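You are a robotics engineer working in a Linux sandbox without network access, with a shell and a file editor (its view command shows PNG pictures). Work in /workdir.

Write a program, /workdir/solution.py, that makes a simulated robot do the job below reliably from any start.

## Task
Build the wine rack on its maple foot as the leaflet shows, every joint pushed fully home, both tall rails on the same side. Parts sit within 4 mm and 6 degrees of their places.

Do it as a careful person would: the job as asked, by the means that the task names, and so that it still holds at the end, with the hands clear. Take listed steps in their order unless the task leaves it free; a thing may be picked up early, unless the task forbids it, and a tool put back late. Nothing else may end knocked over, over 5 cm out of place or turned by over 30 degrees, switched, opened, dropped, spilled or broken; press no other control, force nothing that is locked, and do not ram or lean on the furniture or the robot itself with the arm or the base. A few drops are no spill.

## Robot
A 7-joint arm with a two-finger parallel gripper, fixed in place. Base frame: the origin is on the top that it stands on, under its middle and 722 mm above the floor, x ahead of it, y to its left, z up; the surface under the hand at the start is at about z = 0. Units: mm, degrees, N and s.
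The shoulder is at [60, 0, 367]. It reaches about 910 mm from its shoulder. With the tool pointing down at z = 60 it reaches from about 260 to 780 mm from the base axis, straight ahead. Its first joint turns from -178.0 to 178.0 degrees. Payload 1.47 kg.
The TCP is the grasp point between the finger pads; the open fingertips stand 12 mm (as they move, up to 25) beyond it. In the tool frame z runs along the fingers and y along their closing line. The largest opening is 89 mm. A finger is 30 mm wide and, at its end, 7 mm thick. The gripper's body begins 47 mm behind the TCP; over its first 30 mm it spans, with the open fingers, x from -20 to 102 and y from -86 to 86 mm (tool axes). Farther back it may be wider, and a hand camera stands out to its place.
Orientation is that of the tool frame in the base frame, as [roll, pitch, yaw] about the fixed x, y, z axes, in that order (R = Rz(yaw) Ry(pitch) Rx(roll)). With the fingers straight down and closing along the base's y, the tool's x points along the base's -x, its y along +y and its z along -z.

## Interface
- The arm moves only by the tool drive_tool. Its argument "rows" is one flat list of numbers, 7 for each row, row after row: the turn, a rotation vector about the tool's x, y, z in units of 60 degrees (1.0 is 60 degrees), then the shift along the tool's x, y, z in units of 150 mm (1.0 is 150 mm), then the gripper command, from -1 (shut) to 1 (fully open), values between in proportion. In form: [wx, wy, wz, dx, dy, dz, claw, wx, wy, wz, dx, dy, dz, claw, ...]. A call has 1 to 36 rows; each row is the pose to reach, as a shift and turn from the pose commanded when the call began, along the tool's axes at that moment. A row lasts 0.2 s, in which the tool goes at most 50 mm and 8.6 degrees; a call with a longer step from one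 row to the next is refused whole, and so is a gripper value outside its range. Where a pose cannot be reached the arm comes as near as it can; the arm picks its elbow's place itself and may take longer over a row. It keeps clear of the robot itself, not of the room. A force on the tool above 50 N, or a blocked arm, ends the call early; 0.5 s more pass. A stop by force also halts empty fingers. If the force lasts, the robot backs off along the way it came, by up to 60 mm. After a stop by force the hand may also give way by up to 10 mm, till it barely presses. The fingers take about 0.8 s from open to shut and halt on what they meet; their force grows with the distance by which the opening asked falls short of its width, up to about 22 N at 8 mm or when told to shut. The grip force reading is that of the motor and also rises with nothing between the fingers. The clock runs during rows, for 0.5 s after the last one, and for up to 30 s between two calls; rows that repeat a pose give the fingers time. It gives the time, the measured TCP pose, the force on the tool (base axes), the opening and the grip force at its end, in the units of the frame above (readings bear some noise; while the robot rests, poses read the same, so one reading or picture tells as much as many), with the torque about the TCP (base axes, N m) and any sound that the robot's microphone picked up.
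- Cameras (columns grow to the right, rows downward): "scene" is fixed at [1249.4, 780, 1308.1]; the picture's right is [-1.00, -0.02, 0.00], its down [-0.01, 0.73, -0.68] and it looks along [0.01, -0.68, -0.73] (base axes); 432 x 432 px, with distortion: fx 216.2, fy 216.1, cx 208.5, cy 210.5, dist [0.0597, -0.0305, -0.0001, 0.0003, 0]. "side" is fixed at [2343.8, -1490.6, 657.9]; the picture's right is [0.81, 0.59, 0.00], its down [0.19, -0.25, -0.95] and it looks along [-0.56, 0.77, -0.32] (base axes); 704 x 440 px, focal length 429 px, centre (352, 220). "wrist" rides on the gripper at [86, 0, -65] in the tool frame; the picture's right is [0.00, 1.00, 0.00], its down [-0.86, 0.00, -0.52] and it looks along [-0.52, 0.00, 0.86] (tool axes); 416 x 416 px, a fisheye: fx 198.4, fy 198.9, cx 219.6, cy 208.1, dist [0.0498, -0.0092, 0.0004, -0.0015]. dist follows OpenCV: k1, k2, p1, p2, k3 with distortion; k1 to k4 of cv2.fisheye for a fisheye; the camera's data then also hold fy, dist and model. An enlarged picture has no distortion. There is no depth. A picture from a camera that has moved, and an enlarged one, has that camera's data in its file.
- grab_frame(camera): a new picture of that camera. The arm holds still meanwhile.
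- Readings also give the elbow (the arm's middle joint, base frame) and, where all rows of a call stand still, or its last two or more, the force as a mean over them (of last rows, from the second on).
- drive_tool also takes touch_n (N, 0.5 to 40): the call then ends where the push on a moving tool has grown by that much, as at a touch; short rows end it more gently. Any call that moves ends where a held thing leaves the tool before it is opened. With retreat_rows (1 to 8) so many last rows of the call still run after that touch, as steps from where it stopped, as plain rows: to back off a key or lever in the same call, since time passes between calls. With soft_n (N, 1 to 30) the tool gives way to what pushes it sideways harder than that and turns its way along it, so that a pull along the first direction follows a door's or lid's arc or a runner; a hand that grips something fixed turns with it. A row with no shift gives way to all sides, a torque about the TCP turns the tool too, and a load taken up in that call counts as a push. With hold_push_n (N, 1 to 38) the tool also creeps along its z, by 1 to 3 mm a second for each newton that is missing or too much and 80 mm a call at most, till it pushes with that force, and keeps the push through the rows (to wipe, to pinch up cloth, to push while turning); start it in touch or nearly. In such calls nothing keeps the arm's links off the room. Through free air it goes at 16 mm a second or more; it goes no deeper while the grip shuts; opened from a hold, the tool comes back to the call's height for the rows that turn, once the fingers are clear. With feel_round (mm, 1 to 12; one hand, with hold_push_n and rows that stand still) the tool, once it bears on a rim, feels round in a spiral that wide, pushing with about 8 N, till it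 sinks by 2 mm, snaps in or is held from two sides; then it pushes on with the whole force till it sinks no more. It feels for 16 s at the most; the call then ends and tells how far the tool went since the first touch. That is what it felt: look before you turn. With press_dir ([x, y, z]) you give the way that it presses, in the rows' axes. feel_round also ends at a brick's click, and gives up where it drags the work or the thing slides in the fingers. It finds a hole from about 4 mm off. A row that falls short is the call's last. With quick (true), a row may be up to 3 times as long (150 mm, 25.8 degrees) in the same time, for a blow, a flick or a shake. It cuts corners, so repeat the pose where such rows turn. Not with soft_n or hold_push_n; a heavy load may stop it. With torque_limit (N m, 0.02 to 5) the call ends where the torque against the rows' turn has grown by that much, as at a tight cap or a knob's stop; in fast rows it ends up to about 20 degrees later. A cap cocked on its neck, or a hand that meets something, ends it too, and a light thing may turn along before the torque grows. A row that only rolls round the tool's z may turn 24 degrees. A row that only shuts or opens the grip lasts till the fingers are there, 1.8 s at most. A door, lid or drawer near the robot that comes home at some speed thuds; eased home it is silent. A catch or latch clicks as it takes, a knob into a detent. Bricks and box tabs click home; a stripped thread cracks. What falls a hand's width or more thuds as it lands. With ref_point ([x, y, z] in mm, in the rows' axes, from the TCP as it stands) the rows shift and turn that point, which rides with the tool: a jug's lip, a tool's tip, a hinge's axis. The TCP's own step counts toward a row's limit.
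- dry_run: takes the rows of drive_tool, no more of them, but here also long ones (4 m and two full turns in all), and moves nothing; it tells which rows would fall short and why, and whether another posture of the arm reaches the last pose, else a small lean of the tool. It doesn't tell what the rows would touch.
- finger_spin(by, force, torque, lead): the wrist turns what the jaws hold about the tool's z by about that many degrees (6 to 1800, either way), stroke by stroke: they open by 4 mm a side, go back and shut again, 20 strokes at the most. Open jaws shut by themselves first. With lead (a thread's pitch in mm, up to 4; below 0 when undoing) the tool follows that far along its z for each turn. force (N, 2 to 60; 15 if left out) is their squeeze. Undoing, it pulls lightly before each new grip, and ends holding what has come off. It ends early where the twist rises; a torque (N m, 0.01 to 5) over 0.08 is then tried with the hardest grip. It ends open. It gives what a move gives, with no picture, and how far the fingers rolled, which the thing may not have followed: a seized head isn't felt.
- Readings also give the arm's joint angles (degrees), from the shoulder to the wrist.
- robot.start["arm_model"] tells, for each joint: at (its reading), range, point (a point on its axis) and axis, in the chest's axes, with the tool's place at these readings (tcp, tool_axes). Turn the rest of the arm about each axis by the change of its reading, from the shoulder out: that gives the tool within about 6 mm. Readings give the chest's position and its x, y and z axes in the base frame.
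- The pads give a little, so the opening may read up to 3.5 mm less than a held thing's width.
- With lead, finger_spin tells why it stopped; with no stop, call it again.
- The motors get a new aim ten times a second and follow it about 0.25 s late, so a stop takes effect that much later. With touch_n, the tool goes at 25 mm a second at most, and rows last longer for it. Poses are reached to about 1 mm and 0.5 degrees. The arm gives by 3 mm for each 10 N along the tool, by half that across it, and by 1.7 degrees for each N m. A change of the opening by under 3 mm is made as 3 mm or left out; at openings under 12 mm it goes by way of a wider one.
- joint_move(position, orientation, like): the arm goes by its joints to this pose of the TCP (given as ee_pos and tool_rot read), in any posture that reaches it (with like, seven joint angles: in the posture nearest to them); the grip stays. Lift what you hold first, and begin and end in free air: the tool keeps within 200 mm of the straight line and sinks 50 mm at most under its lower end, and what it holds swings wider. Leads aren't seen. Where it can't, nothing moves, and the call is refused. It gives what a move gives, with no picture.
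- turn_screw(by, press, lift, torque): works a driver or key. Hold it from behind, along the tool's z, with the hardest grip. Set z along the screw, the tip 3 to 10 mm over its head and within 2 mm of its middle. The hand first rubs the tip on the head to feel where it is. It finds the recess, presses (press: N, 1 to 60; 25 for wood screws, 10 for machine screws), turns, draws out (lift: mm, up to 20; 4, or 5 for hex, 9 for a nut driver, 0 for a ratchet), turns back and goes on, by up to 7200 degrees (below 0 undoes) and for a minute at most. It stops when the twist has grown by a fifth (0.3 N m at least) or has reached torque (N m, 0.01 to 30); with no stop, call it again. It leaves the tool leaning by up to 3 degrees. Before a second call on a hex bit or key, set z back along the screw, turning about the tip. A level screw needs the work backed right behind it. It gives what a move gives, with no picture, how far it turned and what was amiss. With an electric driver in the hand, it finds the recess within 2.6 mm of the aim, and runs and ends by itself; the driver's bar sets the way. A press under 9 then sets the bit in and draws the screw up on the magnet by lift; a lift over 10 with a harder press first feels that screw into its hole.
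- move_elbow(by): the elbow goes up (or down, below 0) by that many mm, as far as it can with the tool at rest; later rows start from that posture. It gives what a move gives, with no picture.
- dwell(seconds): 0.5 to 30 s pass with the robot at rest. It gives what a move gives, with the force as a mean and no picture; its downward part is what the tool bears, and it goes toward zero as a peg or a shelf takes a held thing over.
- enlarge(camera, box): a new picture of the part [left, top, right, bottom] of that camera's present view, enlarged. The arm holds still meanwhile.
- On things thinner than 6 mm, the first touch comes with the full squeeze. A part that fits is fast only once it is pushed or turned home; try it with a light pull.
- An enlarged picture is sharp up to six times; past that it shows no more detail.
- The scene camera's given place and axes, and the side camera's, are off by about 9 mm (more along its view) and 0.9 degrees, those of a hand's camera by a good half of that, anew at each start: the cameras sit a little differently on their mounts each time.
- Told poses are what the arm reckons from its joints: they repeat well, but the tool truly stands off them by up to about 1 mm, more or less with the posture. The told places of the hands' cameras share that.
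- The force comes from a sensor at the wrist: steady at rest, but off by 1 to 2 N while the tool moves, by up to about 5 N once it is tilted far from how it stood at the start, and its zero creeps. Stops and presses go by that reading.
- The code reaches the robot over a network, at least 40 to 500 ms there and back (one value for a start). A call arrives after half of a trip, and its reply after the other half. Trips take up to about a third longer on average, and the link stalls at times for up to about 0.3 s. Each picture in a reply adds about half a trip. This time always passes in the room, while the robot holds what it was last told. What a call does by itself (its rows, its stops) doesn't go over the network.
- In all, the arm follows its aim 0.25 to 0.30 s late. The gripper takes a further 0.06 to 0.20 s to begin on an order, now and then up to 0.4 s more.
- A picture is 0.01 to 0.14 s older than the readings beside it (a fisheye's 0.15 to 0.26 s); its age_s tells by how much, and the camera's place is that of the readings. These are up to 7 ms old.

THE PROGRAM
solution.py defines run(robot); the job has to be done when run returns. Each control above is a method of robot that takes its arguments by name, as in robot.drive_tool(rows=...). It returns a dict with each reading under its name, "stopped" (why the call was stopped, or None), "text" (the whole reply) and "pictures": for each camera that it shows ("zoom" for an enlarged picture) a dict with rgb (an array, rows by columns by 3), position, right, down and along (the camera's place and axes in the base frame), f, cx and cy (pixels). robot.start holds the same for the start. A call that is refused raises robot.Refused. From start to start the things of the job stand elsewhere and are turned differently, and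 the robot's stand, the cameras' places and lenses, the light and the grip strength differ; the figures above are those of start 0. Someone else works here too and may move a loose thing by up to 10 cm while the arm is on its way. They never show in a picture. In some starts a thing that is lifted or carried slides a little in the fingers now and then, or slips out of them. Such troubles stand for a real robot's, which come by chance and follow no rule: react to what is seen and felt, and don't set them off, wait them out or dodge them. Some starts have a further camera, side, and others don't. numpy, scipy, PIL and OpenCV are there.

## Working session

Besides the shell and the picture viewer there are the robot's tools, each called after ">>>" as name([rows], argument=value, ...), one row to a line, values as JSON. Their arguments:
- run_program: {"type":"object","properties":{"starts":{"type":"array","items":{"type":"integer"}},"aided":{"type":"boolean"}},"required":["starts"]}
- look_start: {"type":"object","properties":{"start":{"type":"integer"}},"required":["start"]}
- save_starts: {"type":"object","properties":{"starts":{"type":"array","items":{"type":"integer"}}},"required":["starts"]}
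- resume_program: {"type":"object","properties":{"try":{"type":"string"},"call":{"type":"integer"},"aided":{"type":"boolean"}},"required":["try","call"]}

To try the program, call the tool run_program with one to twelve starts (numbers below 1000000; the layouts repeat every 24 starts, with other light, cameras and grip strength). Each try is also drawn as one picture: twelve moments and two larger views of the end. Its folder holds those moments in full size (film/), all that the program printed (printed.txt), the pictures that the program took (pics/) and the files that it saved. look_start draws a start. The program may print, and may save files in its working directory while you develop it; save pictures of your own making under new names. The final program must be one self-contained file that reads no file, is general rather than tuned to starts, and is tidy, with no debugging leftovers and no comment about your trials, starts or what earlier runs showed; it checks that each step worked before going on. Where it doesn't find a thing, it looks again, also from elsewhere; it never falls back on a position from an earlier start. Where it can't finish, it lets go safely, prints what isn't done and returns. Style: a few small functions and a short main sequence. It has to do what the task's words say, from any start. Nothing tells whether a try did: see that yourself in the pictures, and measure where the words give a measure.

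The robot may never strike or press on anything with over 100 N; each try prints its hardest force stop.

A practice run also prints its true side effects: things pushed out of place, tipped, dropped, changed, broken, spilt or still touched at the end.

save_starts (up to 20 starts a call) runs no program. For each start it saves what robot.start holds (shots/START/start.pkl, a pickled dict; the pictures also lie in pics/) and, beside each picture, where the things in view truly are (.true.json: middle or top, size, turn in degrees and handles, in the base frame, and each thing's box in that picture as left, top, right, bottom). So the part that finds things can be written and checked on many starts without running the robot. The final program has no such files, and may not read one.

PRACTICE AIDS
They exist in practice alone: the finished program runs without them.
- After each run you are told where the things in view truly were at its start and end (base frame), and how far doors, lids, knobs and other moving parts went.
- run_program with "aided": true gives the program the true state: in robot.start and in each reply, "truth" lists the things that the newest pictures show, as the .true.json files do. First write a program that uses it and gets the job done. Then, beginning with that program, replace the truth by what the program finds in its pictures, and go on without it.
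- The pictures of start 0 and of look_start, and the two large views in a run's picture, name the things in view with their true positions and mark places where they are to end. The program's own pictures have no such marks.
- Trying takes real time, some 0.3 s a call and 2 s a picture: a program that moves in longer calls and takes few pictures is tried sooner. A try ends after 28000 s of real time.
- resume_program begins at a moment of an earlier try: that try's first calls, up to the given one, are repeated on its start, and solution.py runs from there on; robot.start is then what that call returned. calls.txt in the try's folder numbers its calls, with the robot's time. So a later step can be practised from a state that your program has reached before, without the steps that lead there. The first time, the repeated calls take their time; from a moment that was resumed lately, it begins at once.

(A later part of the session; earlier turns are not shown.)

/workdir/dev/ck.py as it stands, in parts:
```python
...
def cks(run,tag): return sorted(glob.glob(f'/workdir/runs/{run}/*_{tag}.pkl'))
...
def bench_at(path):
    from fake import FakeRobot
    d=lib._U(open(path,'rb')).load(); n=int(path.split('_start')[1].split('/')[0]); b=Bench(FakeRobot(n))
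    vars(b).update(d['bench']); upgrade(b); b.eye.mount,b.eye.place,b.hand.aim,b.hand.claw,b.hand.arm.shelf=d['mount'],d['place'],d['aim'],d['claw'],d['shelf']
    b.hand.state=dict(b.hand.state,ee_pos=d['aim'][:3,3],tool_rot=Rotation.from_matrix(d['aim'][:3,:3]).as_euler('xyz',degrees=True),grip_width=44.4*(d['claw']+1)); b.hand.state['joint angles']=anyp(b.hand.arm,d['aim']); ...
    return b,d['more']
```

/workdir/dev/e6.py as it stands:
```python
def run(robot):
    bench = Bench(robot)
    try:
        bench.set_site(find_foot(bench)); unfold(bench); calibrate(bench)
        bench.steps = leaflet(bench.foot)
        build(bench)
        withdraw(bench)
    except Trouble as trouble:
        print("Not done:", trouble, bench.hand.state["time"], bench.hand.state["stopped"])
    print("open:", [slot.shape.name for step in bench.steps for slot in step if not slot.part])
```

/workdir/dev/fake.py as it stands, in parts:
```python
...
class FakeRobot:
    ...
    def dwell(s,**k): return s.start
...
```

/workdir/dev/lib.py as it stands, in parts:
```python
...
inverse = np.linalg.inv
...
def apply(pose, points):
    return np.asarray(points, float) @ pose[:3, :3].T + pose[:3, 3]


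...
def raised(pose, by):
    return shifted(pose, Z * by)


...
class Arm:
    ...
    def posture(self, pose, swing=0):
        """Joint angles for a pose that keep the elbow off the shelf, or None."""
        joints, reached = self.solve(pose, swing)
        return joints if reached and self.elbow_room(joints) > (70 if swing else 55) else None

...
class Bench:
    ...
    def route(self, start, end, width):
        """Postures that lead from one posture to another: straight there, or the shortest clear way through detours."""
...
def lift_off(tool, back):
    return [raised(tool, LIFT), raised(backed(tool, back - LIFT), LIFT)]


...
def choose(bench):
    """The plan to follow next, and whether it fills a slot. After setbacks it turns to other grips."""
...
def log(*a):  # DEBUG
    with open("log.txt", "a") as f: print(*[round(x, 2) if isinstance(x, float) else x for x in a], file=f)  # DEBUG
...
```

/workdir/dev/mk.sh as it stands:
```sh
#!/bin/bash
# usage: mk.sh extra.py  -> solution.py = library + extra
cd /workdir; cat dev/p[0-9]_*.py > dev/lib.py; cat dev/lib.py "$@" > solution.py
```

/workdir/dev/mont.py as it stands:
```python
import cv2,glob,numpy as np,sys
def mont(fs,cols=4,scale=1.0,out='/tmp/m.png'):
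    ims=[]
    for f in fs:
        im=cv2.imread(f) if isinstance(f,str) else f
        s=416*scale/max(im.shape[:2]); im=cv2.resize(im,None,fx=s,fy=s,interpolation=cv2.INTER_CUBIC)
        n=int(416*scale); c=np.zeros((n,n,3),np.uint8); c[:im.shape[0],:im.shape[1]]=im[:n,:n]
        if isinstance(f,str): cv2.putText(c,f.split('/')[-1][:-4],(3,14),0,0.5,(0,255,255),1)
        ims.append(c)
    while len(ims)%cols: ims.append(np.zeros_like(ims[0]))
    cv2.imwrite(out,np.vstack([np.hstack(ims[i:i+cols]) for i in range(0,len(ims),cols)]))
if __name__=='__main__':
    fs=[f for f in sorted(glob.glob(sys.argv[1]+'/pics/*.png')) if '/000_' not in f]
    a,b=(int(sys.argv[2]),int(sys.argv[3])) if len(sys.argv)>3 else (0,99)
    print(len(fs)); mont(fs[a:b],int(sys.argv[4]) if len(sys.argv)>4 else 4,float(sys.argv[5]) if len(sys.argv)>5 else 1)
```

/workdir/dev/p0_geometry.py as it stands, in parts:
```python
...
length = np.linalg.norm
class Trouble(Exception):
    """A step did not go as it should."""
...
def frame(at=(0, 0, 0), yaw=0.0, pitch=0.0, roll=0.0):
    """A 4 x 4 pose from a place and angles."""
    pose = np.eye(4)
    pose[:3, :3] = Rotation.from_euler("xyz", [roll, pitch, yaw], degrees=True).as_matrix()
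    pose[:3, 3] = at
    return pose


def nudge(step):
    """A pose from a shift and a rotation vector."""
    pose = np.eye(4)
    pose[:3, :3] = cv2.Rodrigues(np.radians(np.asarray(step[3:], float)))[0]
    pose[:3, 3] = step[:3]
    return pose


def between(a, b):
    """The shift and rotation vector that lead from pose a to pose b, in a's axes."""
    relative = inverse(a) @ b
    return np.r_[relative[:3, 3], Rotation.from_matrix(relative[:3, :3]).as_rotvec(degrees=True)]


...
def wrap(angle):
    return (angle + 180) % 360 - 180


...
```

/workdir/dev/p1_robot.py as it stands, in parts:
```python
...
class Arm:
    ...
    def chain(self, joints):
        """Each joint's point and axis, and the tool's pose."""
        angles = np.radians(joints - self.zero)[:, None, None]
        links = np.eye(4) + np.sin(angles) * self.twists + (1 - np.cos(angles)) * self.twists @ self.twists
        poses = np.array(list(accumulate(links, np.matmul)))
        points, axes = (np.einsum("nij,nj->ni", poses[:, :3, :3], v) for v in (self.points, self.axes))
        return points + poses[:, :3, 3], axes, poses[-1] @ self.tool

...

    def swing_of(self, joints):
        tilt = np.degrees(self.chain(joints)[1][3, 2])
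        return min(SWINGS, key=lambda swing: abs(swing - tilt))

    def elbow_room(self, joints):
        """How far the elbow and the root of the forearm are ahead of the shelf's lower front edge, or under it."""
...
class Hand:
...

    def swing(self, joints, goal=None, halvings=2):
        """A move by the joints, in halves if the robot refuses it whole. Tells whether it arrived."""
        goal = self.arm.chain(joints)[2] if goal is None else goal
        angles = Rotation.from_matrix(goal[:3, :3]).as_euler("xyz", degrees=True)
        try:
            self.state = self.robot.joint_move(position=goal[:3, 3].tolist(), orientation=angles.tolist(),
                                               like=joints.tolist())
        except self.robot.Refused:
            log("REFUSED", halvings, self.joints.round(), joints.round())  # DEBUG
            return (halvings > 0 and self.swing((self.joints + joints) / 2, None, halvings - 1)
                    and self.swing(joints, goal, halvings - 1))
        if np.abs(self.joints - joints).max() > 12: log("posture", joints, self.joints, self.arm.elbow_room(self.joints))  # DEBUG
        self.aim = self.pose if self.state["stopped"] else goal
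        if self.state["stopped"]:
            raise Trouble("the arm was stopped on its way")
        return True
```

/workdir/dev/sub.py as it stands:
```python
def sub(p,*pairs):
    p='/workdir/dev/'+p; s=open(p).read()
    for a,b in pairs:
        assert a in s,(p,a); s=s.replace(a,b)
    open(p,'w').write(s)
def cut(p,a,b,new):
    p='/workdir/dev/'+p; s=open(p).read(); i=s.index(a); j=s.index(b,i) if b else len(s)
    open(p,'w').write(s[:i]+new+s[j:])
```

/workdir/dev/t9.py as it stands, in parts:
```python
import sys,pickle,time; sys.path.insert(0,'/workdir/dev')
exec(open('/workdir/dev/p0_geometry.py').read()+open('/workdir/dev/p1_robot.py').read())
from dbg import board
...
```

```bash
cd /workdir/dev; python - <<'EOF'
from sub import *
sub('p0_geometry.py',('def nudge(step):','''def angles_of(pose):
    """Roll, pitch and yaw."""
    return Rotation.from_matrix(pose[:3, :3]).as_euler("xyz", degrees=True)


def nudge(step):'''))
sub('p1_robot.py',('''    def swing_of(self''','''    def hops(self, start, end):
        """Postures on the way to an end, so close that moving the joints evenly or the tool evenly comes to the same."""
        halfway, span = (start + end) / 2, np.abs(end - start).max()
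        first, middle, last = (self.chain(joints)[2] for joints in (start, halfway, end))
        roll, pitch, yaw = angles_of(first) + wrap(angles_of(last) - angles_of(first)) / 2
        gap = between(middle, frame((first + last)[:3, 3] / 2, yaw, pitch, roll))
        if span < 15 or (span < 120 and length(gap[:3]) < 14 and length(gap[3:]) < 4):
            return [end]
        return self.hops(start, halfway) + self.hops(halfway, end)

    def swing_of(self'''))
cut('p1_robot.py','    def swing(self, joints',None,'''    def swing(self, end, goal=None):
        """A move by the joints; goal is the exact pose at its end. Tells whether the robot found a way."""
        for joints in self.arm.hops(self.joints, end):
            pose = goal if joints is end and goal is not None else self.arm.chain(joints)[2]
            try:
                self.state = self.robot.joint_move(position=pose[:3, 3].tolist(), orientation=angles_of(pose).tolist(),
                                                   like=joints.tolist())
            except self.robot.Refused:
                log("REFUSED", self.joints.round(), joints.round())  # DEBUG
                return False
            if np.abs(self.joints - joints).max() > 12: log("posture", joints, self.joints, self.arm.elbow_room(self.joints))  # DEBUG
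            self.aim = self.pose if self.state["stopped"] else pose
            if self.state["stopped"]:
                raise Trouble(f"the arm was stopped on its way: {self.state['stopped']}")
        return True


''')
EOF
./mk.sh dev/e6.py; cat > sm.sh <<'EOF'
#!/bin/bash
# summary of a run's logs
for d in /workdir/runs/$1_start*; do echo "== ${d##*/} $(grep -c joint_move $d/calls.txt) hops"; grep "^posture\|REFUSED\|TROUBLE\|^-----" $d/log.txt | sed 's/  */ /g; s/\[ /[/g; s/; the commanded.*one//' | cut -c1-${2:-150}; done
EOF
chmod +x sm.sh; ./sm.sh 060 100 | grep ==
```

```text
== 060_start11 71 hops
== 060_start14 71 hops
== 060_start3 114 hops
== 060_start4 76 hops
== 060_start6 81 hops
== 060_start9 64 hops
```

>>> run_program(starts=[13,16,17,18,20,21])

```text
start 13: the program ran to its end; ended at 772 s after 546 calls; force stops 0; side effects: none; picture: runs/065_start13/film.png
truly, at the start (base frame, mm): tall notched rail middle [375.0, -585.0, 45.0], turned 180.0 degrees; low scalloped rail middle [375.0, -641.0, 35.0], turned 180.0 degrees; notched maple runner middle [375.0, -200.0, 25.0], turned 90.0 degrees; tall notched rail middle [375.0, -697.0, 45.0], turned 180.0 degrees; low scalloped rail middle [389.0, -767.0, 37.0], turned -9.0 degrees; notched maple runner middle [375.0, -143.0, 25.0], turned 90.0 degrees; turned walnut post middle [480.0, -22.0, 89.0], turned 90.0 degrees; red finial middle [295.0, -100.0, 27.0], turned 92.0 degrees; turned walnut post middle [410.0, -22.0, 89.0], turned 90.0 degrees; red finial middle [383.0, -65.0, 27.0], turned -59.0 degrees; turned walnut post middle [340.0, -22.0, 89.0], turned 90.0 degrees; red finial middle [185.0, 20.0, 12.0], turned -91.0 degrees; turned walnut post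 middle [270.0, -22.0, 89.0], turned 90.0 degrees; red finial middle [492.0, -252.0, 27.0], turned 5.0 degrees
truly, at the end (base frame, mm): tall notched rail middle [405.0, -390.0, 45.0], turned 90.0 degrees; low scalloped rail middle [285.0, -390.0, 35.0], turned 90.0 degrees; notched maple runner middle [345.0, -520.0, 146.0], turned 90.0 degrees; tall notched rail middle [405.0, -390.0, 166.0], turned -90.0 degrees; low scalloped rail middle [285.0, -390.0, 156.0], turned 90.0 degrees; notched maple runner middle [345.0, -260.0, 146.0], turned 90.0 degrees; turned walnut post middle [438.0, -520.0, 97.0], turned 31.0 degrees; red finial middle [252.0, -519.0, 174.0], turned 107.0 degrees; turned walnut post middle [438.0, -260.0, 97.0], turned 60.0 degrees; red finial middle [439.0, -260.0, 174.0], turned 2.0 degrees; turned walnut post middle [252.0, -519.0, 97.0], turned 15.0 degrees; red finial middle [252.0, -259.0, 174.0], turned 134.0 degrees; turned walnut post middle [252.0, -259.0, 97.0], turned 30.0 degrees; red finial middle [438.0, -520.0, 174.0], turned 6.0 degrees; maple rack foot middle [345.0, -390.0, 25.0], turned 90.0 degrees; wine rack parts board middle [375.0, -391.0, 15.0], turned 90.0 degrees
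open: []

start 16: the program ran to its end; ended at 832 s after 500 calls; force stops 0; side effects: none; picture: runs/065_start16/film.png
truly, at the start (base frame, mm): tall notched rail middle [375.0, -585.0, 45.0], turned 180.0 degrees; low scalloped rail middle [375.0, -641.0, 35.0], turned -180.0 degrees; notched maple runner middle [375.0, -200.0, 25.0], turned 90.0 degrees; tall notched rail middle [375.0, -697.0, 45.0], turned 180.0 degrees; low scalloped rail middle [375.0, -753.0, 35.0], turned -180.0 degrees; notched maple runner middle [375.0, -143.0, 25.0], turned 90.0 degrees; turned walnut post middle [480.0, -22.0, 89.0], turned 90.0 degrees; red finial middle [514.0, -117.0, 27.0], turned -68.0 degrees; turned walnut post middle [410.0, -22.0, 89.0], turned 90.0 degrees; red finial middle [190.0, -194.0, 12.0], turned -106.0 degrees; turned walnut post middle [340.0, -22.0, 89.0], turned 90.0 degrees; red finial middle [466.0, -104.0, 27.0], turned 10.0 degrees; turned walnut post middle [270.0, -22.0, 89.0], turned 90.0 degrees; red finial middle [423.0, -76.0, 27.0], turned -153.0 degrees; wine rack leaflet middle [14.0, -378.0, 133.0], turned 77.0 degrees; maple rack foot middle [345.0, -390.0, 25.0], turned 90.0 degrees
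truly, at the end (base frame, mm): tall notched rail middle [405.0, -389.0, 45.0], turned 90.0 degrees; low scalloped rail middle [285.0, -390.0, 35.0], turned 90.0 degrees; notched maple runner middle [346.0, -520.0, 146.0], turned 90.0 degrees; tall notched rail middle [405.0, -389.0, 166.0], turned -90.0 degrees; low scalloped rail middle [285.0, -390.0, 156.0], turned -90.0 degrees; notched maple runner middle [345.0, -260.0, 146.0], turned 90.0 degrees; turned walnut post middle [439.0, -519.0, 97.0], turned 30.0 degrees; red finial middle [438.0, -259.0, 174.0], turned -69.0 degrees; turned walnut post middle [438.0, -259.0, 97.0], turned 60.0 degrees; red finial middle [439.0, -519.0, 174.0], turned -119.0 degrees; turned walnut post middle [253.0, -520.0, 97.0], turned 16.0 degrees; red finial middle [253.0, -520.0, 174.0], turned 10.0 degrees; turned walnut post middle [252.0, -260.0, 97.0], turned 31.0 degrees; red finial middle [252.0, -259.0, 174.0], turned -18.0 degrees; maple rack foot middle [345.0, -389.0, 25.0], turned 90.0 degrees; wine rack parts board middle [375.0, -390.0, 15.0], turned 90.0 degrees
open: []

start 17: the program ran to its end; ended at 1398 s after 938 calls; force stops 0; side effects: none; picture: runs/065_start17/film.png
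truly, at the start (base frame, mm): tall notched rail middle [375.0, -585.0, 45.0], turned 180.0 degrees; low scalloped rail middle [375.0, -641.0, 35.0], turned 180.0 degrees; notched maple runner middle [375.0, -200.0, 25.0], turned 90.0 degrees; tall notched rail middle [375.0, -697.0, 45.0], turned 180.0 degrees; low scalloped rail middle [375.0, -753.0, 35.0], turned 180.0 degrees; notched maple runner middle [375.0, -143.0, 25.0], turned 90.0 degrees; turned walnut post middle [480.0, -22.0, 89.0], turned 90.0 degrees; red finial middle [513.0, -205.0, 27.0], turned 108.0 degrees; turned walnut post middle [410.0, -22.0, 89.0], turned 90.0 degrees; red finial middle [502.0, -405.0, 27.0], turned 131.0 degrees; turned walnut post middle [340.0, -22.0, 89.0], turned 90.0 degrees; red finial middle [427.0, 34.0, 12.0], turned 169.0 degrees; turned walnut post middle [270.0, -22.0, 89.0], turned 90.0 degrees; red finial middle [237.0, -115.0, 27.0], turned 72.0 degrees; wine rack leaflet middle [16.0, -405.0, 133.0], turned 79.0 degrees; maple rack foot middle [345.0, -390.0, 25.0], turned 90.0 degrees
truly, at the end (base frame, mm): tall notched rail middle [406.0, -389.0, 45.0], turned 90.0 degrees; low scalloped rail middle [285.0, -389.0, 35.0], turned 90.0 degrees; notched maple runner middle [346.0, -519.0, 146.0], turned 90.0 degrees; tall notched rail middle [406.0, -389.0, 166.0], turned -90.0 degrees; low scalloped rail middle [286.0, -390.0, 156.0], turned -90.0 degrees; notched maple runner middle [346.0, -259.0, 146.0], turned 90.0 degrees; turned walnut post middle [439.0, -519.0, 97.0], turned 31.0 degrees; red finial middle [439.0, -259.0, 174.0], turned 124.0 degrees; turned walnut post middle [439.0, -259.0, 97.0], turned 60.0 degrees; red finial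 middle [439.0, -520.0, 174.0], turned 160.0 degrees; turned walnut post middle [253.0, -519.0, 97.0], turned 15.0 degrees; turned walnut post middle [253.0, -259.0, 97.0], turned 32.0 degrees; red finial middle [252.0, -519.0, 174.0], turned -48.0 degrees; maple rack foot middle [346.0, -389.0, 25.0], turned 90.0 degrees; wine rack parts board middle [375.0, -390.0, 15.0], turned 90.0 degrees
Trying again: a tall rail is not in the fingers
Trying again: the arm was stopped on its way: the held thing left the tool; the commanded pose is now the measured one
Trying again: a finial is not where it was
Trying again: no finial is to be had
Trying again: no finial is to be had
Trying again: no finial is to be had
Trying again: no finial is to be had
Trying again: no finial is to be had
Trying again: no finial is to be had
Trying again: no finial is to be had
Trying again: no finial is to be had
Trying again: no finial is to be had
Trying again: no finial is to be had
Trying again: no finial is to be had
Trying again: no finial is to be had
open: ['finial']

start 18: the program ran to its end; ended at 951 s after 599 calls; force stops 0; side effects: none; picture: runs/065_start18/film.png
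truly, at the start (base frame, mm): tall notched rail middle [375.0, -585.0, 45.0], turned 180.0 degrees; low scalloped rail middle [375.0, -641.0, 35.0], turned 180.0 degrees; notched maple runner middle [375.0, -200.0, 25.0], turned 90.0 degrees; tall notched rail middle [375.0, -697.0, 45.0], turned 180.0 degrees; low scalloped rail middle [375.0, -753.0, 35.0], turned 180.0 degrees; notched maple runner middle [375.0, -143.0, 25.0], turned 90.0 degrees; turned walnut post middle [480.0, -22.0, 89.0], turned 90.0 degrees; red finial middle [520.0, -179.0, 27.0], turned 78.0 degrees; turned walnut post middle [410.0, -22.0, 89.0], turned 90.0 degrees; red finial middle [534.0, -306.0, 27.0], turned -160.0 degrees; turned walnut post middle [340.0, -22.0, 89.0], turned 90.0 degrees; red finial middle [529.0, -52.0, 27.0], turned -168.0 degrees; turned walnut post middle [270.0, -22.0, 89.0], turned 90.0 degrees; red finial middle [188.0, -101.0, 12.0], turned -118.0 degrees
truly, at the end (base frame, mm): tall notched rail middle [404.0, -388.0, 45.0], turned 90.0 degrees; low scalloped rail middle [284.0, -388.0, 35.0], turned 90.0 degrees; notched maple runner middle [345.0, -518.0, 146.0], turned 90.0 degrees; tall notched rail middle [404.0, -388.0, 166.0], turned -90.0 degrees; low scalloped rail middle [285.0, -388.0, 156.0], turned -90.0 degrees; notched maple runner middle [345.0, -258.0, 146.0], turned 90.0 degrees; turned walnut post middle [437.0, -518.0, 97.0], turned 41.0 degrees; red finial middle [438.0, -258.0, 174.0], turned 81.0 degrees; turned walnut post middle [437.0, -258.0, 97.0], turned 60.0 degrees; red finial middle [438.0, -518.0, 174.0], turned -144.0 degrees; turned walnut post middle [252.0, -518.0, 97.0], turned 15.0 degrees; red finial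 middle [252.0, -518.0, 174.0], turned -179.0 degrees; turned walnut post middle [252.0, -258.0, 97.0], turned 45.0 degrees; red finial middle [252.0, -259.0, 174.0], turned -135.0 degrees; maple rack foot middle [344.0, -388.0, 25.0], turned 90.0 degrees; wine rack parts board middle [375.0, -390.0, 15.0], turned 90.0 degrees
Trying again: a finial is not in the fingers
open: []

start 20: the program ran to its end; ended at 772 s after 505 calls; force stops 0; side effects: none; picture: runs/065_start20/film.png
truly, at the start (base frame, mm): tall notched rail middle [375.0, -585.0, 45.0], turned 180.0 degrees; low scalloped rail middle [375.0, -641.0, 35.0], turned 180.0 degrees; notched maple runner middle [375.0, -200.0, 25.0], turned 90.0 degrees; tall notched rail middle [375.0, -697.0, 45.0], turned 180.0 degrees; low scalloped rail middle [375.0, -753.0, 35.0], turned 180.0 degrees; notched maple runner middle [430.0, -82.0, 25.0], turned -80.0 degrees; turned walnut post middle [480.0, -22.0, 89.0], turned 90.0 degrees; red finial middle [534.0, -148.0, 27.0], turned 120.0 degrees; turned walnut post middle [410.0, -22.0, 89.0], turned 90.0 degrees; red finial middle [356.0, 24.0, 15.0], turned 0.0 degrees; turned walnut post middle [340.0, -22.0, 89.0], turned 90.0 degrees; red finial middle [532.0, -218.0, 27.0], turned -154.0 degrees; turned walnut post middle [270.0, -22.0, 89.0], turned 90.0 degrees; red finial middle [183.0, -11.0, 12.0], turned -64.0 degrees; maple rack foot middle [345.0, -390.0, 25.0], turned 90.0 degrees; wine rack parts board middle [375.0, -390.0, 15.0], turned 90.0 degrees
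truly, at the end (base frame, mm): tall notched rail middle [405.0, -390.0, 45.0], turned 90.0 degrees; low scalloped rail middle [285.0, -389.0, 35.0], turned 90.0 degrees; notched maple runner middle [345.0, -520.0, 146.0], turned 90.0 degrees; tall notched rail middle [405.0, -390.0, 166.0], turned -90.0 degrees; low scalloped rail middle [285.0, -390.0, 156.0], turned -90.0 degrees; notched maple runner middle [345.0, -260.0, 146.0], turned -90.0 degrees; turned walnut post middle [438.0, -520.0, 97.0], turned 31.0 degrees; red finial middle [438.0, -259.0, 174.0], turned 118.0 degrees; turned walnut post middle [438.0, -260.0, 97.0], turned 59.0 degrees; red finial middle [253.0, -520.0, 174.0], turned 61.0 degrees; turned walnut post middle [252.0, -520.0, 97.0], turned 0.0 degrees; red finial middle [439.0, -520.0, 174.0], turned -139.0 degrees; turned walnut post middle [252.0, -260.0, 97.0], turned 30.0 degrees; red finial middle [252.0, -260.0, 174.0], turned 75.0 degrees; maple rack foot middle [345.0, -389.0, 25.0], turned 90.0 degrees; wine rack parts board middle [375.0, -390.0, 15.0], turned 90.0 degrees
open: []

start 21: the program ran to its end; ended at 2466 s after 1538 calls; force stops 0; side effects: none; picture: runs/065_start21/film.png
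truly, at the start (base frame, mm): tall notched rail middle [375.0, -585.0, 45.0], turned 180.0 degrees; low scalloped rail middle [375.0, -641.0, 35.0], turned 180.0 degrees; notched maple runner middle [375.0, -200.0, 25.0], turned 90.0 degrees; tall notched rail middle [375.0, -697.0, 45.0], turned 180.0 degrees; low scalloped rail middle [375.0, -753.0, 35.0], turned 180.0 degrees; notched maple runner middle [375.0, -143.0, 25.0], turned 90.0 degrees; turned walnut post middle [480.0, -22.0, 89.0], turned 90.0 degrees; red finial middle [221.0, -161.0, 27.0], turned 0.0 degrees; turned walnut post middle [410.0, -22.0, 89.0], turned 90.0 degrees; red finial middle [525.0, -161.0, 27.0], turned -150.0 degrees; turned walnut post middle [340.0, -22.0, 89.0], turned 90.0 degrees; red finial middle [160.0, -110.0, 12.0], turned 165.0 degrees; turned walnut post middle [270.0, -22.0, 89.0], turned 90.0 degrees; red finial middle [344.0, -97.0, 27.0], turned -164.0 degrees; maple rack foot middle [345.0, -390.0, 25.0], turned 90.0 degrees; wine rack parts board middle [375.0, -390.0, 15.0], turned 90.0 degrees
truly, at the end (base frame, mm): tall notched rail middle [373.0, -683.0, 28.0], turned -180.0 degrees; low scalloped rail middle [285.0, -390.0, 35.0], turned -90.0 degrees; notched maple runner middle [355.0, -178.0, 25.0], turned 90.0 degrees; tall notched rail middle [405.0, -390.0, 45.0], turned 90.0 degrees; low scalloped rail middle [375.0, -753.0, 35.0], turned 180.0 degrees; notched maple runner middle [375.0, -143.0, 25.0], turned 90.0 degrees; turned walnut post middle [438.0, -520.0, 97.0], turned 30.0 degrees; red finial middle [406.0, -95.0, 27.0], turned 120.0 degrees; turned walnut post middle [437.0, -260.0, 97.0], turned 60.0 degrees; red finial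 middle [466.0, -95.0, 27.0], turned -107.0 degrees; turned walnut post middle [252.0, -520.0, 97.0], turned 30.0 degrees; red finial middle [160.0, -110.0, 12.0], turned 165.0 degrees; turned walnut post middle [251.0, -260.0, 97.0], turned 30.0 degrees; red finial middle [374.0, -613.0, 27.0], turned 148.0 degrees; maple rack foot middle [345.0, -390.0, 25.0], turned 90.0 degrees; wine rack parts board middle [375.0, -390.0, 15.0], turned 90.0 degrees
Trying again: the arm was stopped on its way: the held thing left the tool; the commanded pose is now the measured one
Trying again: the fingers met something on their way to a runner
Trying again: a finial is not in the fingers
open: ['runner', 'runner', 'tall rail', 'low rail', 'finial', 'finial', 'finial', 'finial']
```

```bash
cd /workdir/dev; ./sm.sh 065 140 | awk '/^==/{n=0} n++<12'; grep -n -B4 -A22 "TROUBLE the arm" ../runs/065_start17/log.txt | grep -v "lifted\|seen [tlrp]" | sed 's/  */ /g' | cut -c1-150
```

```text
== 065_start13 149 hops
posture [-3.04 1.19 0. 136.83 0.05 42.06 -2.88] [-17.3 1.1 14.2 137. -0.5 41.9 -2.3] 110.22
----- finial [186.68 21.61 10.95] False [-19.72 0.59 -12.9 143.81 11.41 83.04] 49 55 0 49 55 0 648.8
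----- finial [465.26 -135.12 23.15] False [-15.5 -0. -15.1 -62.87 72.72 -63.27] 49 55 0 49 55 0 684.5
== 065_start16 154 hops
----- finial [191.05 -194.42 10.96] False [-19.15 -0.16 -15.68 136.46 12.9 95.99] 49 55 0 49 55 0 218.5
posture [-29.33 -1.18 -0.1 138.46 0.28 72.74 0.61] [-16.2 -1.4 -13.2 138.7 -0.1 72.5 0.9] 58.83
== 065_start17 371 hops
posture [-135.08 0. 134.61 103. 0. 77. 93.2 ] [-120.4 0.4 120.1 103.2 -0.5 76.9 93.3] 105.57
TROUBLE a tall rail is not in the fingers 129.4 stopped in row 4: the held thing left the tool
posture [10.66 2.18 -0.16 123.76 -9.27 67.87 -28.25] [-1.6 2.2 12.2 123.7 -9.8 67.9 -28. ] 111.73
posture [-2.97 1.18 0. 136.92 0.04 41.91 -2.89] [-16.6 0.9 13.6 137.3 -0.4 41.6 -2.8] 109.48
TROUBLE the arm was stopped on its way: the held thing left the tool
TROUBLE a finial is not where it was 808.9 None
posture [-33.5 1.79 -0.12 166. -101.46 25.33 -24.96] [-18. 1.7 -15.8 166.1 -102.2 24.7 -24.4] 65.49
TROUBLE no finial is to be had 904.7 None
TROUBLE no finial is to be had 944.8 None
posture [-12.86 -0.57 0.9 127.9 -9.26 58.58 59.8 ] [-25.7 -0.5 13.7 127.8 -9.3 58.7 59.8] 88.86
TROUBLE no finial is to be had 990.5 None
== 065_start18 179 hops
posture [-2.99 1.13 0.01 136.92 0.15 42.01 -3.09] [-17.7 1. 14.8 137.3 -0.4 41.7 -2.7] 110.38
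----- finial [188.59 -101.35 12.01] False [-19.55 0.04 -14.42 149.22 2.83 95.32] 39 55 0 49 55 0 727.4
TROUBLE a finial is not in the fingers 815.3 stopped in row 4: the held thing left the tool
== 065_start20 149 hops
posture [-13.22 -0.89 1.18 128.18 -9.29 58.52 59.61] [-27.6 -1.1 15.6 128.3 -9.1 58.5 59.4] 87.34
posture [-3.09 1.21 -0. 136.81 -0. 42.16 -3.11] [-18.1 1.1 14.9 137. -0.3 41.9 -3.1] 111.42
posture [-33.15 1.05 0.11 133.21 -1.01 62.45 -1.99] [-17.8 1. -15.3 133.3 -0.7 62.4 -2.4] 64.63
posture [-29.58 -1.35 -0.05 138.58 0.2 72.69 0.32] [-16.6 -1.7 -13.1 138.8 -0.1 72.5 0.7] 58.43
posture [-37.48 0.42 -0.18 132.15 -10.56 59.81 -31.44] [-23.9 0.5 -13.7 132.1 -10.4 59.9 -31.5] 56.53
posture [-39.36 1.04 -0.11 125.74 -13.14 49.55 -29.98] [-24.5 0.9 -15. 125.9 -12.9 49.4 -30.1] 55.57
----- finial [183.52 -11.17 11.65] False [-19.55 -0.17 -14.45 -140.03 12.39 -89.48] 49 55 -42 49 55 -28 671.0
== 065_start21 308 hops
posture [-54.99 38.23 -0.1 94.59 -0. 47.23 -9.84] [-59.1 48.1 -0.5 79.2 0.7 52.7 -45.7] 202.87
TROUBLE the arm was stopped on its way: the held thing left the tool
----- tall rail [375.78 -601.01 27.57] False [-39.96 -18.53 -33.3 -89.44 11.77 -11.77] 83 55 0 83 55 0 286.2
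posture [-29.1 -0.99 -0.35 138.34 0.23 72.66 0.53] [-15.8 -0.9 -13.7 138.1 0. 72.8 0.9] 60.42
TROUBLE the fingers met something on their way to a runner 482.6 None
posture [-13.28 -0.47 1.28 127.8 -9.3 58.49 59.74] [-27. -0.4 14.9 127.6 -9.2 58.7 59.8] 88.69
----- finial [221.28 -160.46 27.68] True [-0.54 -0.31 -31.15 5.24 -19.54 29.69] 40 55 0 34 55 0 528.1
----- finial [344.17 -96.9 27.34] True [0. -0. -27.5 -0. -0. 15. ] 30 55 0 40 55 0 576.2
----- finial [525.13 -161.83 27.44] True [0. -0. -27.5 -0. -0. 15. ] 40 55 0 34 55 0 608.9
----- finial [375.79 -95.16 26.11] True [0. -0. -27.5 -0. -0. -0. ] 34 55 0 34 55 0 642.7
----- finial [317.22 -94.98 26.19] True [0. 0. -27.5 0. -0. 0. ] 34 55 0 34 55 0 666.4
159-===== finial [426.65 33.95 10.09] False [-17.23 0. -22.53 -0. 80. 0. ] 40 55 0 40 55 0 652.6
160-inspect finial [-0.21 -0.32 -0.34 -1.58 -0.01 0. ] 0.95
161-gripped 23.2 28.1 [0. 0. 0.]
163:TROUBLE the arm was stopped on its way: the held thing left the tool; the commanded pose is now the measured one 681.6 the held thing left the too
164-rack [-0.2 0.66 0. -0. 0. 0.03] 0.9
165-seen finial [-109.62 275.42 -0.85 0.1 0.23 0.12] [ 235.93 -114.66 11.15] 0.99
166-seen finial [167.85 185.21 0.23 0.12 -0.14 0.12] [ 513.21 -205.44 12.23] 0.98
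167-seen finial [157.09 -14.78 -0.42 -0.13 -0.16 0.12] [ 502.04 -405.4 11.58] 0.92
168-===== finial [ 502. -405.37 26.58] True [ 0. 0. -27.5 0. -0. 45. ] 40 55 0 40 55 0 725.7
169-inspect finial [-0.36 0.81 -0.28 -0.03 0.1 0. ] 0.95
170-gripped 23.9 27.7 [-0.1 -0.2 0. ]
172-in hand [-0.85 0.21 0.44 -0.01 0. -0. ] 0.97 [-0.99 0.15 -1.49 -0.01 -8.73 -0. ] 0.94 23.9
173-support runner [-0.28 0.19 0.07 -0. -0. -0.08] 0.95
174-down -0.85 [ 0.52 0.46 0.85 -0.21 0.19 0. ] [-1.2 1.4 5.7] 23.9 None
175-pushed -1.15 [-1.8 1.7 11.2]
176-verify [ 0.02 0.05 -0.58 0.02 0.15 0. ] 0.95 [0.9538461538461539, 0.9538461538461539, 0.5303030303030303]
177-===== finial [ 513.17 -205.47 27.23] True [ 0. 0. -27.5 0. -0. 30. ] 40 55 0 40 55 0 764.1
178-inspect finial [-0.84 0.89 -0.99 0.03 0.14 0. ] 0.95
179-gripped 23.9 28.2 [-0.1 0.1 0. ]
181-in hand [-0.5 0.45 0.18 -0.01 0. 0. ] 0.96 [-0.72 0.44 0.19 -0.01 0.95 -0. ] 0.97 23.9
182-support runner [-0.17 0.44 0.06 -0. 0. -0.15] 0.95
183-down -0.27 [-0.19 0.38 0.27 -0.01 -0. -0. ] [-0.2 0.6 0.8] 23.9 stopped in row 1: 
184-pushed -0.17 [-0.7 0.1 1.4]
185-verify [-0.45 0.1 0.43 -0.07 0.28 0. ] 0.94 [0.9384615384615385, 0.9393939393939394, 0.5909090909090909]
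```

View /workdir/runs/065_start17/film.png

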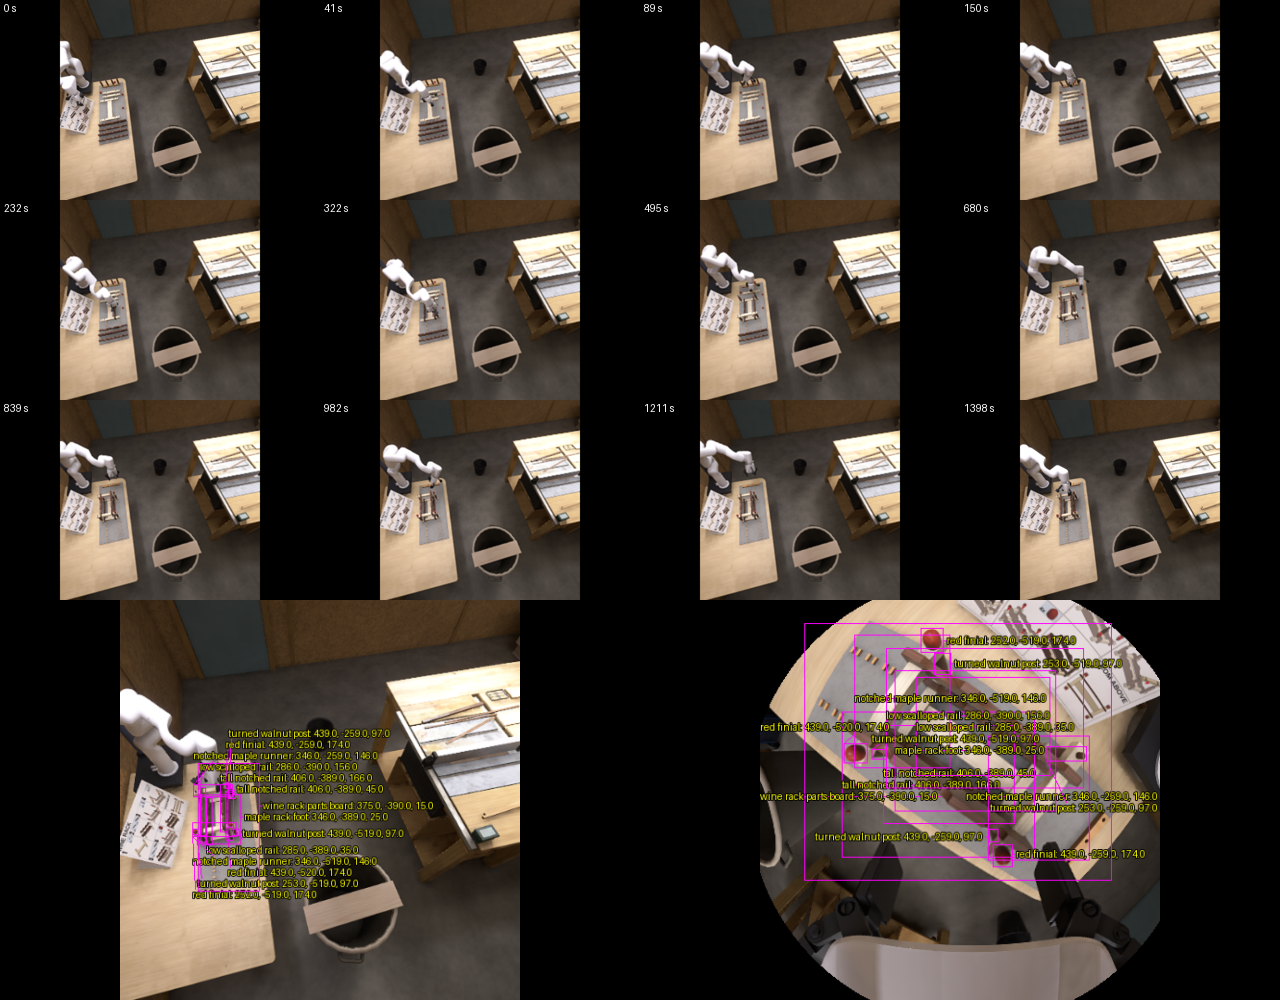

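```bash
cd /workdir/dev; export OMP_NUM_THREADS=1 OPENBLAS_NUM_THREADS=1; awk '$2>665 && $2<686' ../runs/065_start17/calls.txt | cut -c1-100 | tr '\n' ';'; cat > t35.py <<'EOF'
from ck import *
f=[f for f in cks('065_start17','fit') if '0652' in f or '065' in f.split('/')[-1][:4]]; print(f); b,m=bench_at(f[0])
(part,hold,t,l),_=choose(b); arm=b.hand.arm
a=arm.posture(lift_off(t.tool,t.back)[1],t.swing); e=arm.posture(raised(l.tool,40),l.swing); b.held,b.in_hand=part,inverse(hold.grip)
r=b.route(a,e,24); print(a)
for j in r:
    for k in arm.hops(a,j): print(k.round(),apply(inverse(b.site),arm.chain(k)[2][:3,3]).round())
    a=j; print()
EOF
python -W ignore t35.py; grep -B3 -A12 "TROUBLE" ../runs/065_start21/log.txt | grep -v "lifted\|seen [fp]" | sed 's/  */ /g' | cut -c1-150 | head -50
```

```text
425 666.0 s dwell;426 666.1 s enlarge;427 667.4 s drive_tool;428 670.2 s drive_tool;429 672.3 s drive_tool;430 674.3 s drive_tool;431 675.9 s drive_tool;432 677.9 s joint_move;433 680.0 s joint_move;434 681.6 s joint_move;435 682.8 s dwell;436 684.4 s joint_move;437 685.8 s joint_move;['/workdir/runs/065_start17/0652.6_fit.pkl']
[  9.69  16.5   -0.55 144.7  -22.35  24.11 -47.21]
[ -0.  28.  -1. 126. -35.  42.  -3.] [148. 322.  72.]
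[ -5.  33.  -1. 116. -41.  50.  19.] [169. 249.  79.]
[-10.  39.  -1. 106. -47.  59.  42.] [180. 171.  93.]
[-20.  50.  -1.  87. -59.  77.  86.] [167.  13. 140.]
[-24.  55.  -1.  78. -66.  86. 108.] [142. -57. 173.]
[-27.  58.  -2.  73. -69.  90. 119.] [126. -89. 191.]
[-29.  61.  -2.  68. -72.  94. 130.] [ 106. -117.  210.]

gripped 12.0 28.3 [ 0.3 -0.3 0.1]
posture [-54.99 38.23 -0.1 94.59 -0. 47.23 -9.84] [-59.1 48.1 -0.5 79.2 0.7 52.7 -45.7] 202.87
TROUBLE the arm was stopped on its way: the held thing left the tool; the commanded pose is now the measured one 129.3 the held thing left the tool; t
rack [0.07 0.01 0. 0. 0. 0.09] 0.97
seen runner [ 29.45 247.19 -0.46 0.07 0. -0.05] [ 375.37 -142.89 11.54] 0.96
seen runner [ 29.59 190.23 -0.24 0.05 0.02 -0. ] [ 375.3 -199.85 11.76] 0.94
seen low rail [ 30.81 -363.08 -2.12 0.01 0.19 0.03] [ 374.53 -753.15 9.88] 0.89
seen tall rail [ 30.06 -306.97 -0.98 -0.06 0.05 -0.05] [ 373.98 -697.05 11.02] 0.88
seen low rail [ 30.11 -250.16 -1.45 0. -0.02 0.33] [ 374.23 -640.24 10.55] 0.84
--
verify [-0.33 0.22 0.93 0.12 0.19 0. ] 0.93 [0.9302325581395349, 0.7558139534883721, 0.6049382716049383]
===== runner [ 375.31 -199.86 24.76] True [ 0. 0. -28.5 0. 0. 0. ] 40 55 0 40 55 0 466.7
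inspect runner [-0.31 -0.06 -0.24 -0.01 0.2 -0.04] 0.94
TROUBLE the fingers met something on their way to a runner 482.6 None
posture [-13.28 -0.47 1.28 127.8 -9.3 58.49 59.74] [-27. -0.4 14.9 127.6 -9.2 58.7 59.8] 88.69
rack [ 0.06 0.35 0. -0. 0. 0.13] 0.94
seen runner [ 29.32 246.96 -0.49 0.02 0.03 -0.04] [ 375.24 -143.11 11.51] 0.95
seen tall rail [ 29.28 -259.35 16.43 90.16 0.05 0. ] [ 373.37 -649.42 28.43] 0.94
seen runner [ 9.78 212.54 -0.29 0.05 -0.05 -0.01] [ 355.58 -177.46 11.71] 0.93
seen low rail [ 30.72 -362.71 -1.19 -0.02 0.13 0.03] [ 374.44 -752.79 10.81] 0.9
----- finial [ 221.28 -160.46 27.68] True [ -0.54 -0.31 -31.15 5.24 -19.54 29.69] 40 55 0 34 55 0 528.1
inspect finial [-0.26 -0.49 -0.68 0.01 0.02 0. ] 0.94
--
inspect finial [-0.57 0.23 0.11 -0.01 -0.01 0. ] 0.93
gripped 23.2 27.2 [0. 0. 0.]
TROUBLE a finial is not in the fingers 2050.4 stopped in row 4: the held thing left the tool; the commanded pose is now the measured one
rack [-0.06 0.61 0. -0. -0. 0.07] 0.94
seen runner [ 9.95 212.75 -0.34 0.03 -0.16 -0.02] [ 355.75 -177.26 11.66] 0.95
seen runner [ 29.57 247.04 -0.13 0.02 -0.06 -0.13] [ 375.49 -143.04 11.87] 0.94
seen tall rail [ 29.24 -259.08 16.56 90.2 0.11 0.09] [ 373.33 -649.15 28.56] 0.92
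seen low rail [ 30.85 -362.4 -1.37 -0. 0.08 0.11] [ 374.58 -752.48 10.63] 0.9
----- finial [377.98 -94.83 26.96] True [ -0.42 -0. -29.73 -0. -10. -0. ] 34 55 0 34 55 0 2099.2
inspect finial [-0.52 -0.09 -0.38 -0.01 0.02 0. ] 0.93
gripped 23.2 28.3 [-0.1 0.1 0.1]
```

```bash
cd /workdir/dev; cat > e11.py <<'EOF'
def run(robot):
    print(robot.start["text"][-330:])
    for _ in range(2): print([l for l in robot.dwell(seconds=1.0)["text"].split("\n") if "sound" in l or "thud" in l or "heard" in l])
    for cam in ("scene",): robot.enlarge(camera=cam, box=[60, 130, 220, 290])
EOF
./mk.sh dev/e11.py
```

```text
(no output)
```

>>> resume_program(try="065_start17", call=434)

```text
start 17: the program ran to its end; ended at 685 s after 3 calls; force stops 0; side effects: none; picture: runs/066_start17/film.png
truly, at the start (base frame, mm): tall notched rail middle [375.0, -585.0, 45.0], turned 180.0 degrees; low scalloped rail middle [375.0, -641.0, 35.0], turned 180.0 degrees; notched maple runner middle [375.0, -200.0, 25.0], turned 90.0 degrees; tall notched rail middle [375.0, -697.0, 45.0], turned 180.0 degrees; low scalloped rail middle [375.0, -753.0, 35.0], turned 180.0 degrees; notched maple runner middle [375.0, -143.0, 25.0], turned 90.0 degrees; turned walnut post middle [480.0, -22.0, 89.0], turned 90.0 degrees; red finial middle [513.0, -205.0, 27.0], turned 108.0 degrees; turned walnut post middle [410.0, -22.0, 89.0], turned 90.0 degrees; red finial middle [502.0, -405.0, 27.0], turned 131.0 degrees; turned walnut post middle [340.0, -22.0, 89.0], turned 90.0 degrees; red finial middle [427.0, 34.0, 12.0], turned 169.0 degrees; turned walnut post middle [270.0, -22.0, 89.0], turned 90.0 degrees; red finial middle [237.0, -115.0, 27.0], turned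 72.0 degrees; wine rack leaflet middle [16.0, -405.0, 133.0], turned 79.0 degrees; maple rack foot middle [345.0, -390.0, 25.0], turned 90.0 degrees
truly, at the end (base frame, mm): tall notched rail middle [406.0, -389.0, 45.0], turned 90.0 degrees; low scalloped rail middle [285.0, -389.0, 35.0], turned 90.0 degrees; notched maple runner middle [346.0, -520.0, 146.0], turned 90.0 degrees; tall notched rail middle [406.0, -389.0, 166.0], turned -90.0 degrees; low scalloped rail middle [286.0, -390.0, 156.0], turned -90.0 degrees; notched maple runner middle [346.0, -260.0, 146.0], turned 90.0 degrees; turned walnut post middle [439.0, -519.0, 97.0], turned 31.0 degrees; red finial middle [513.0, -205.0, 27.0], turned 108.0 degrees; turned walnut post middle [439.0, -259.0, 97.0], turned 61.0 degrees; red finial middle [502.0, -405.0, 27.0], turned 131.0 degrees; turned walnut post middle [253.0, -519.0, 97.0], turned 16.0 degrees; turned walnut post middle [252.0, -259.0, 97.0], turned 32.0 degrees; red finial middle [237.0, -115.0, 27.0], turned 72.0 degrees; wine rack parts board middle [375.0, -390.0, 15.0], turned 90.0 degrees; maple rack foot middle [345.0, -389.0, 25.0], turned 90.0 degrees

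grip_width: 0.0
finger_force: 21.2
joint angles: [-10.2, 37.8, -0.7, 107.6, -46.9, 57.8, 39.3]
elbow: [276.9, -39.9, 566.1]
chest position: [-0.1, 0.1, 367.0]
chest axes: [[1.0, -0.0001, 0.0], [0.0001, 1.0, 0.0], [0.0, 0.0, 1.0]]
heard: thud, thud
stopped: the held thing left the tool; the commanded pose is now the measured one
['heard: thud']
[]
```

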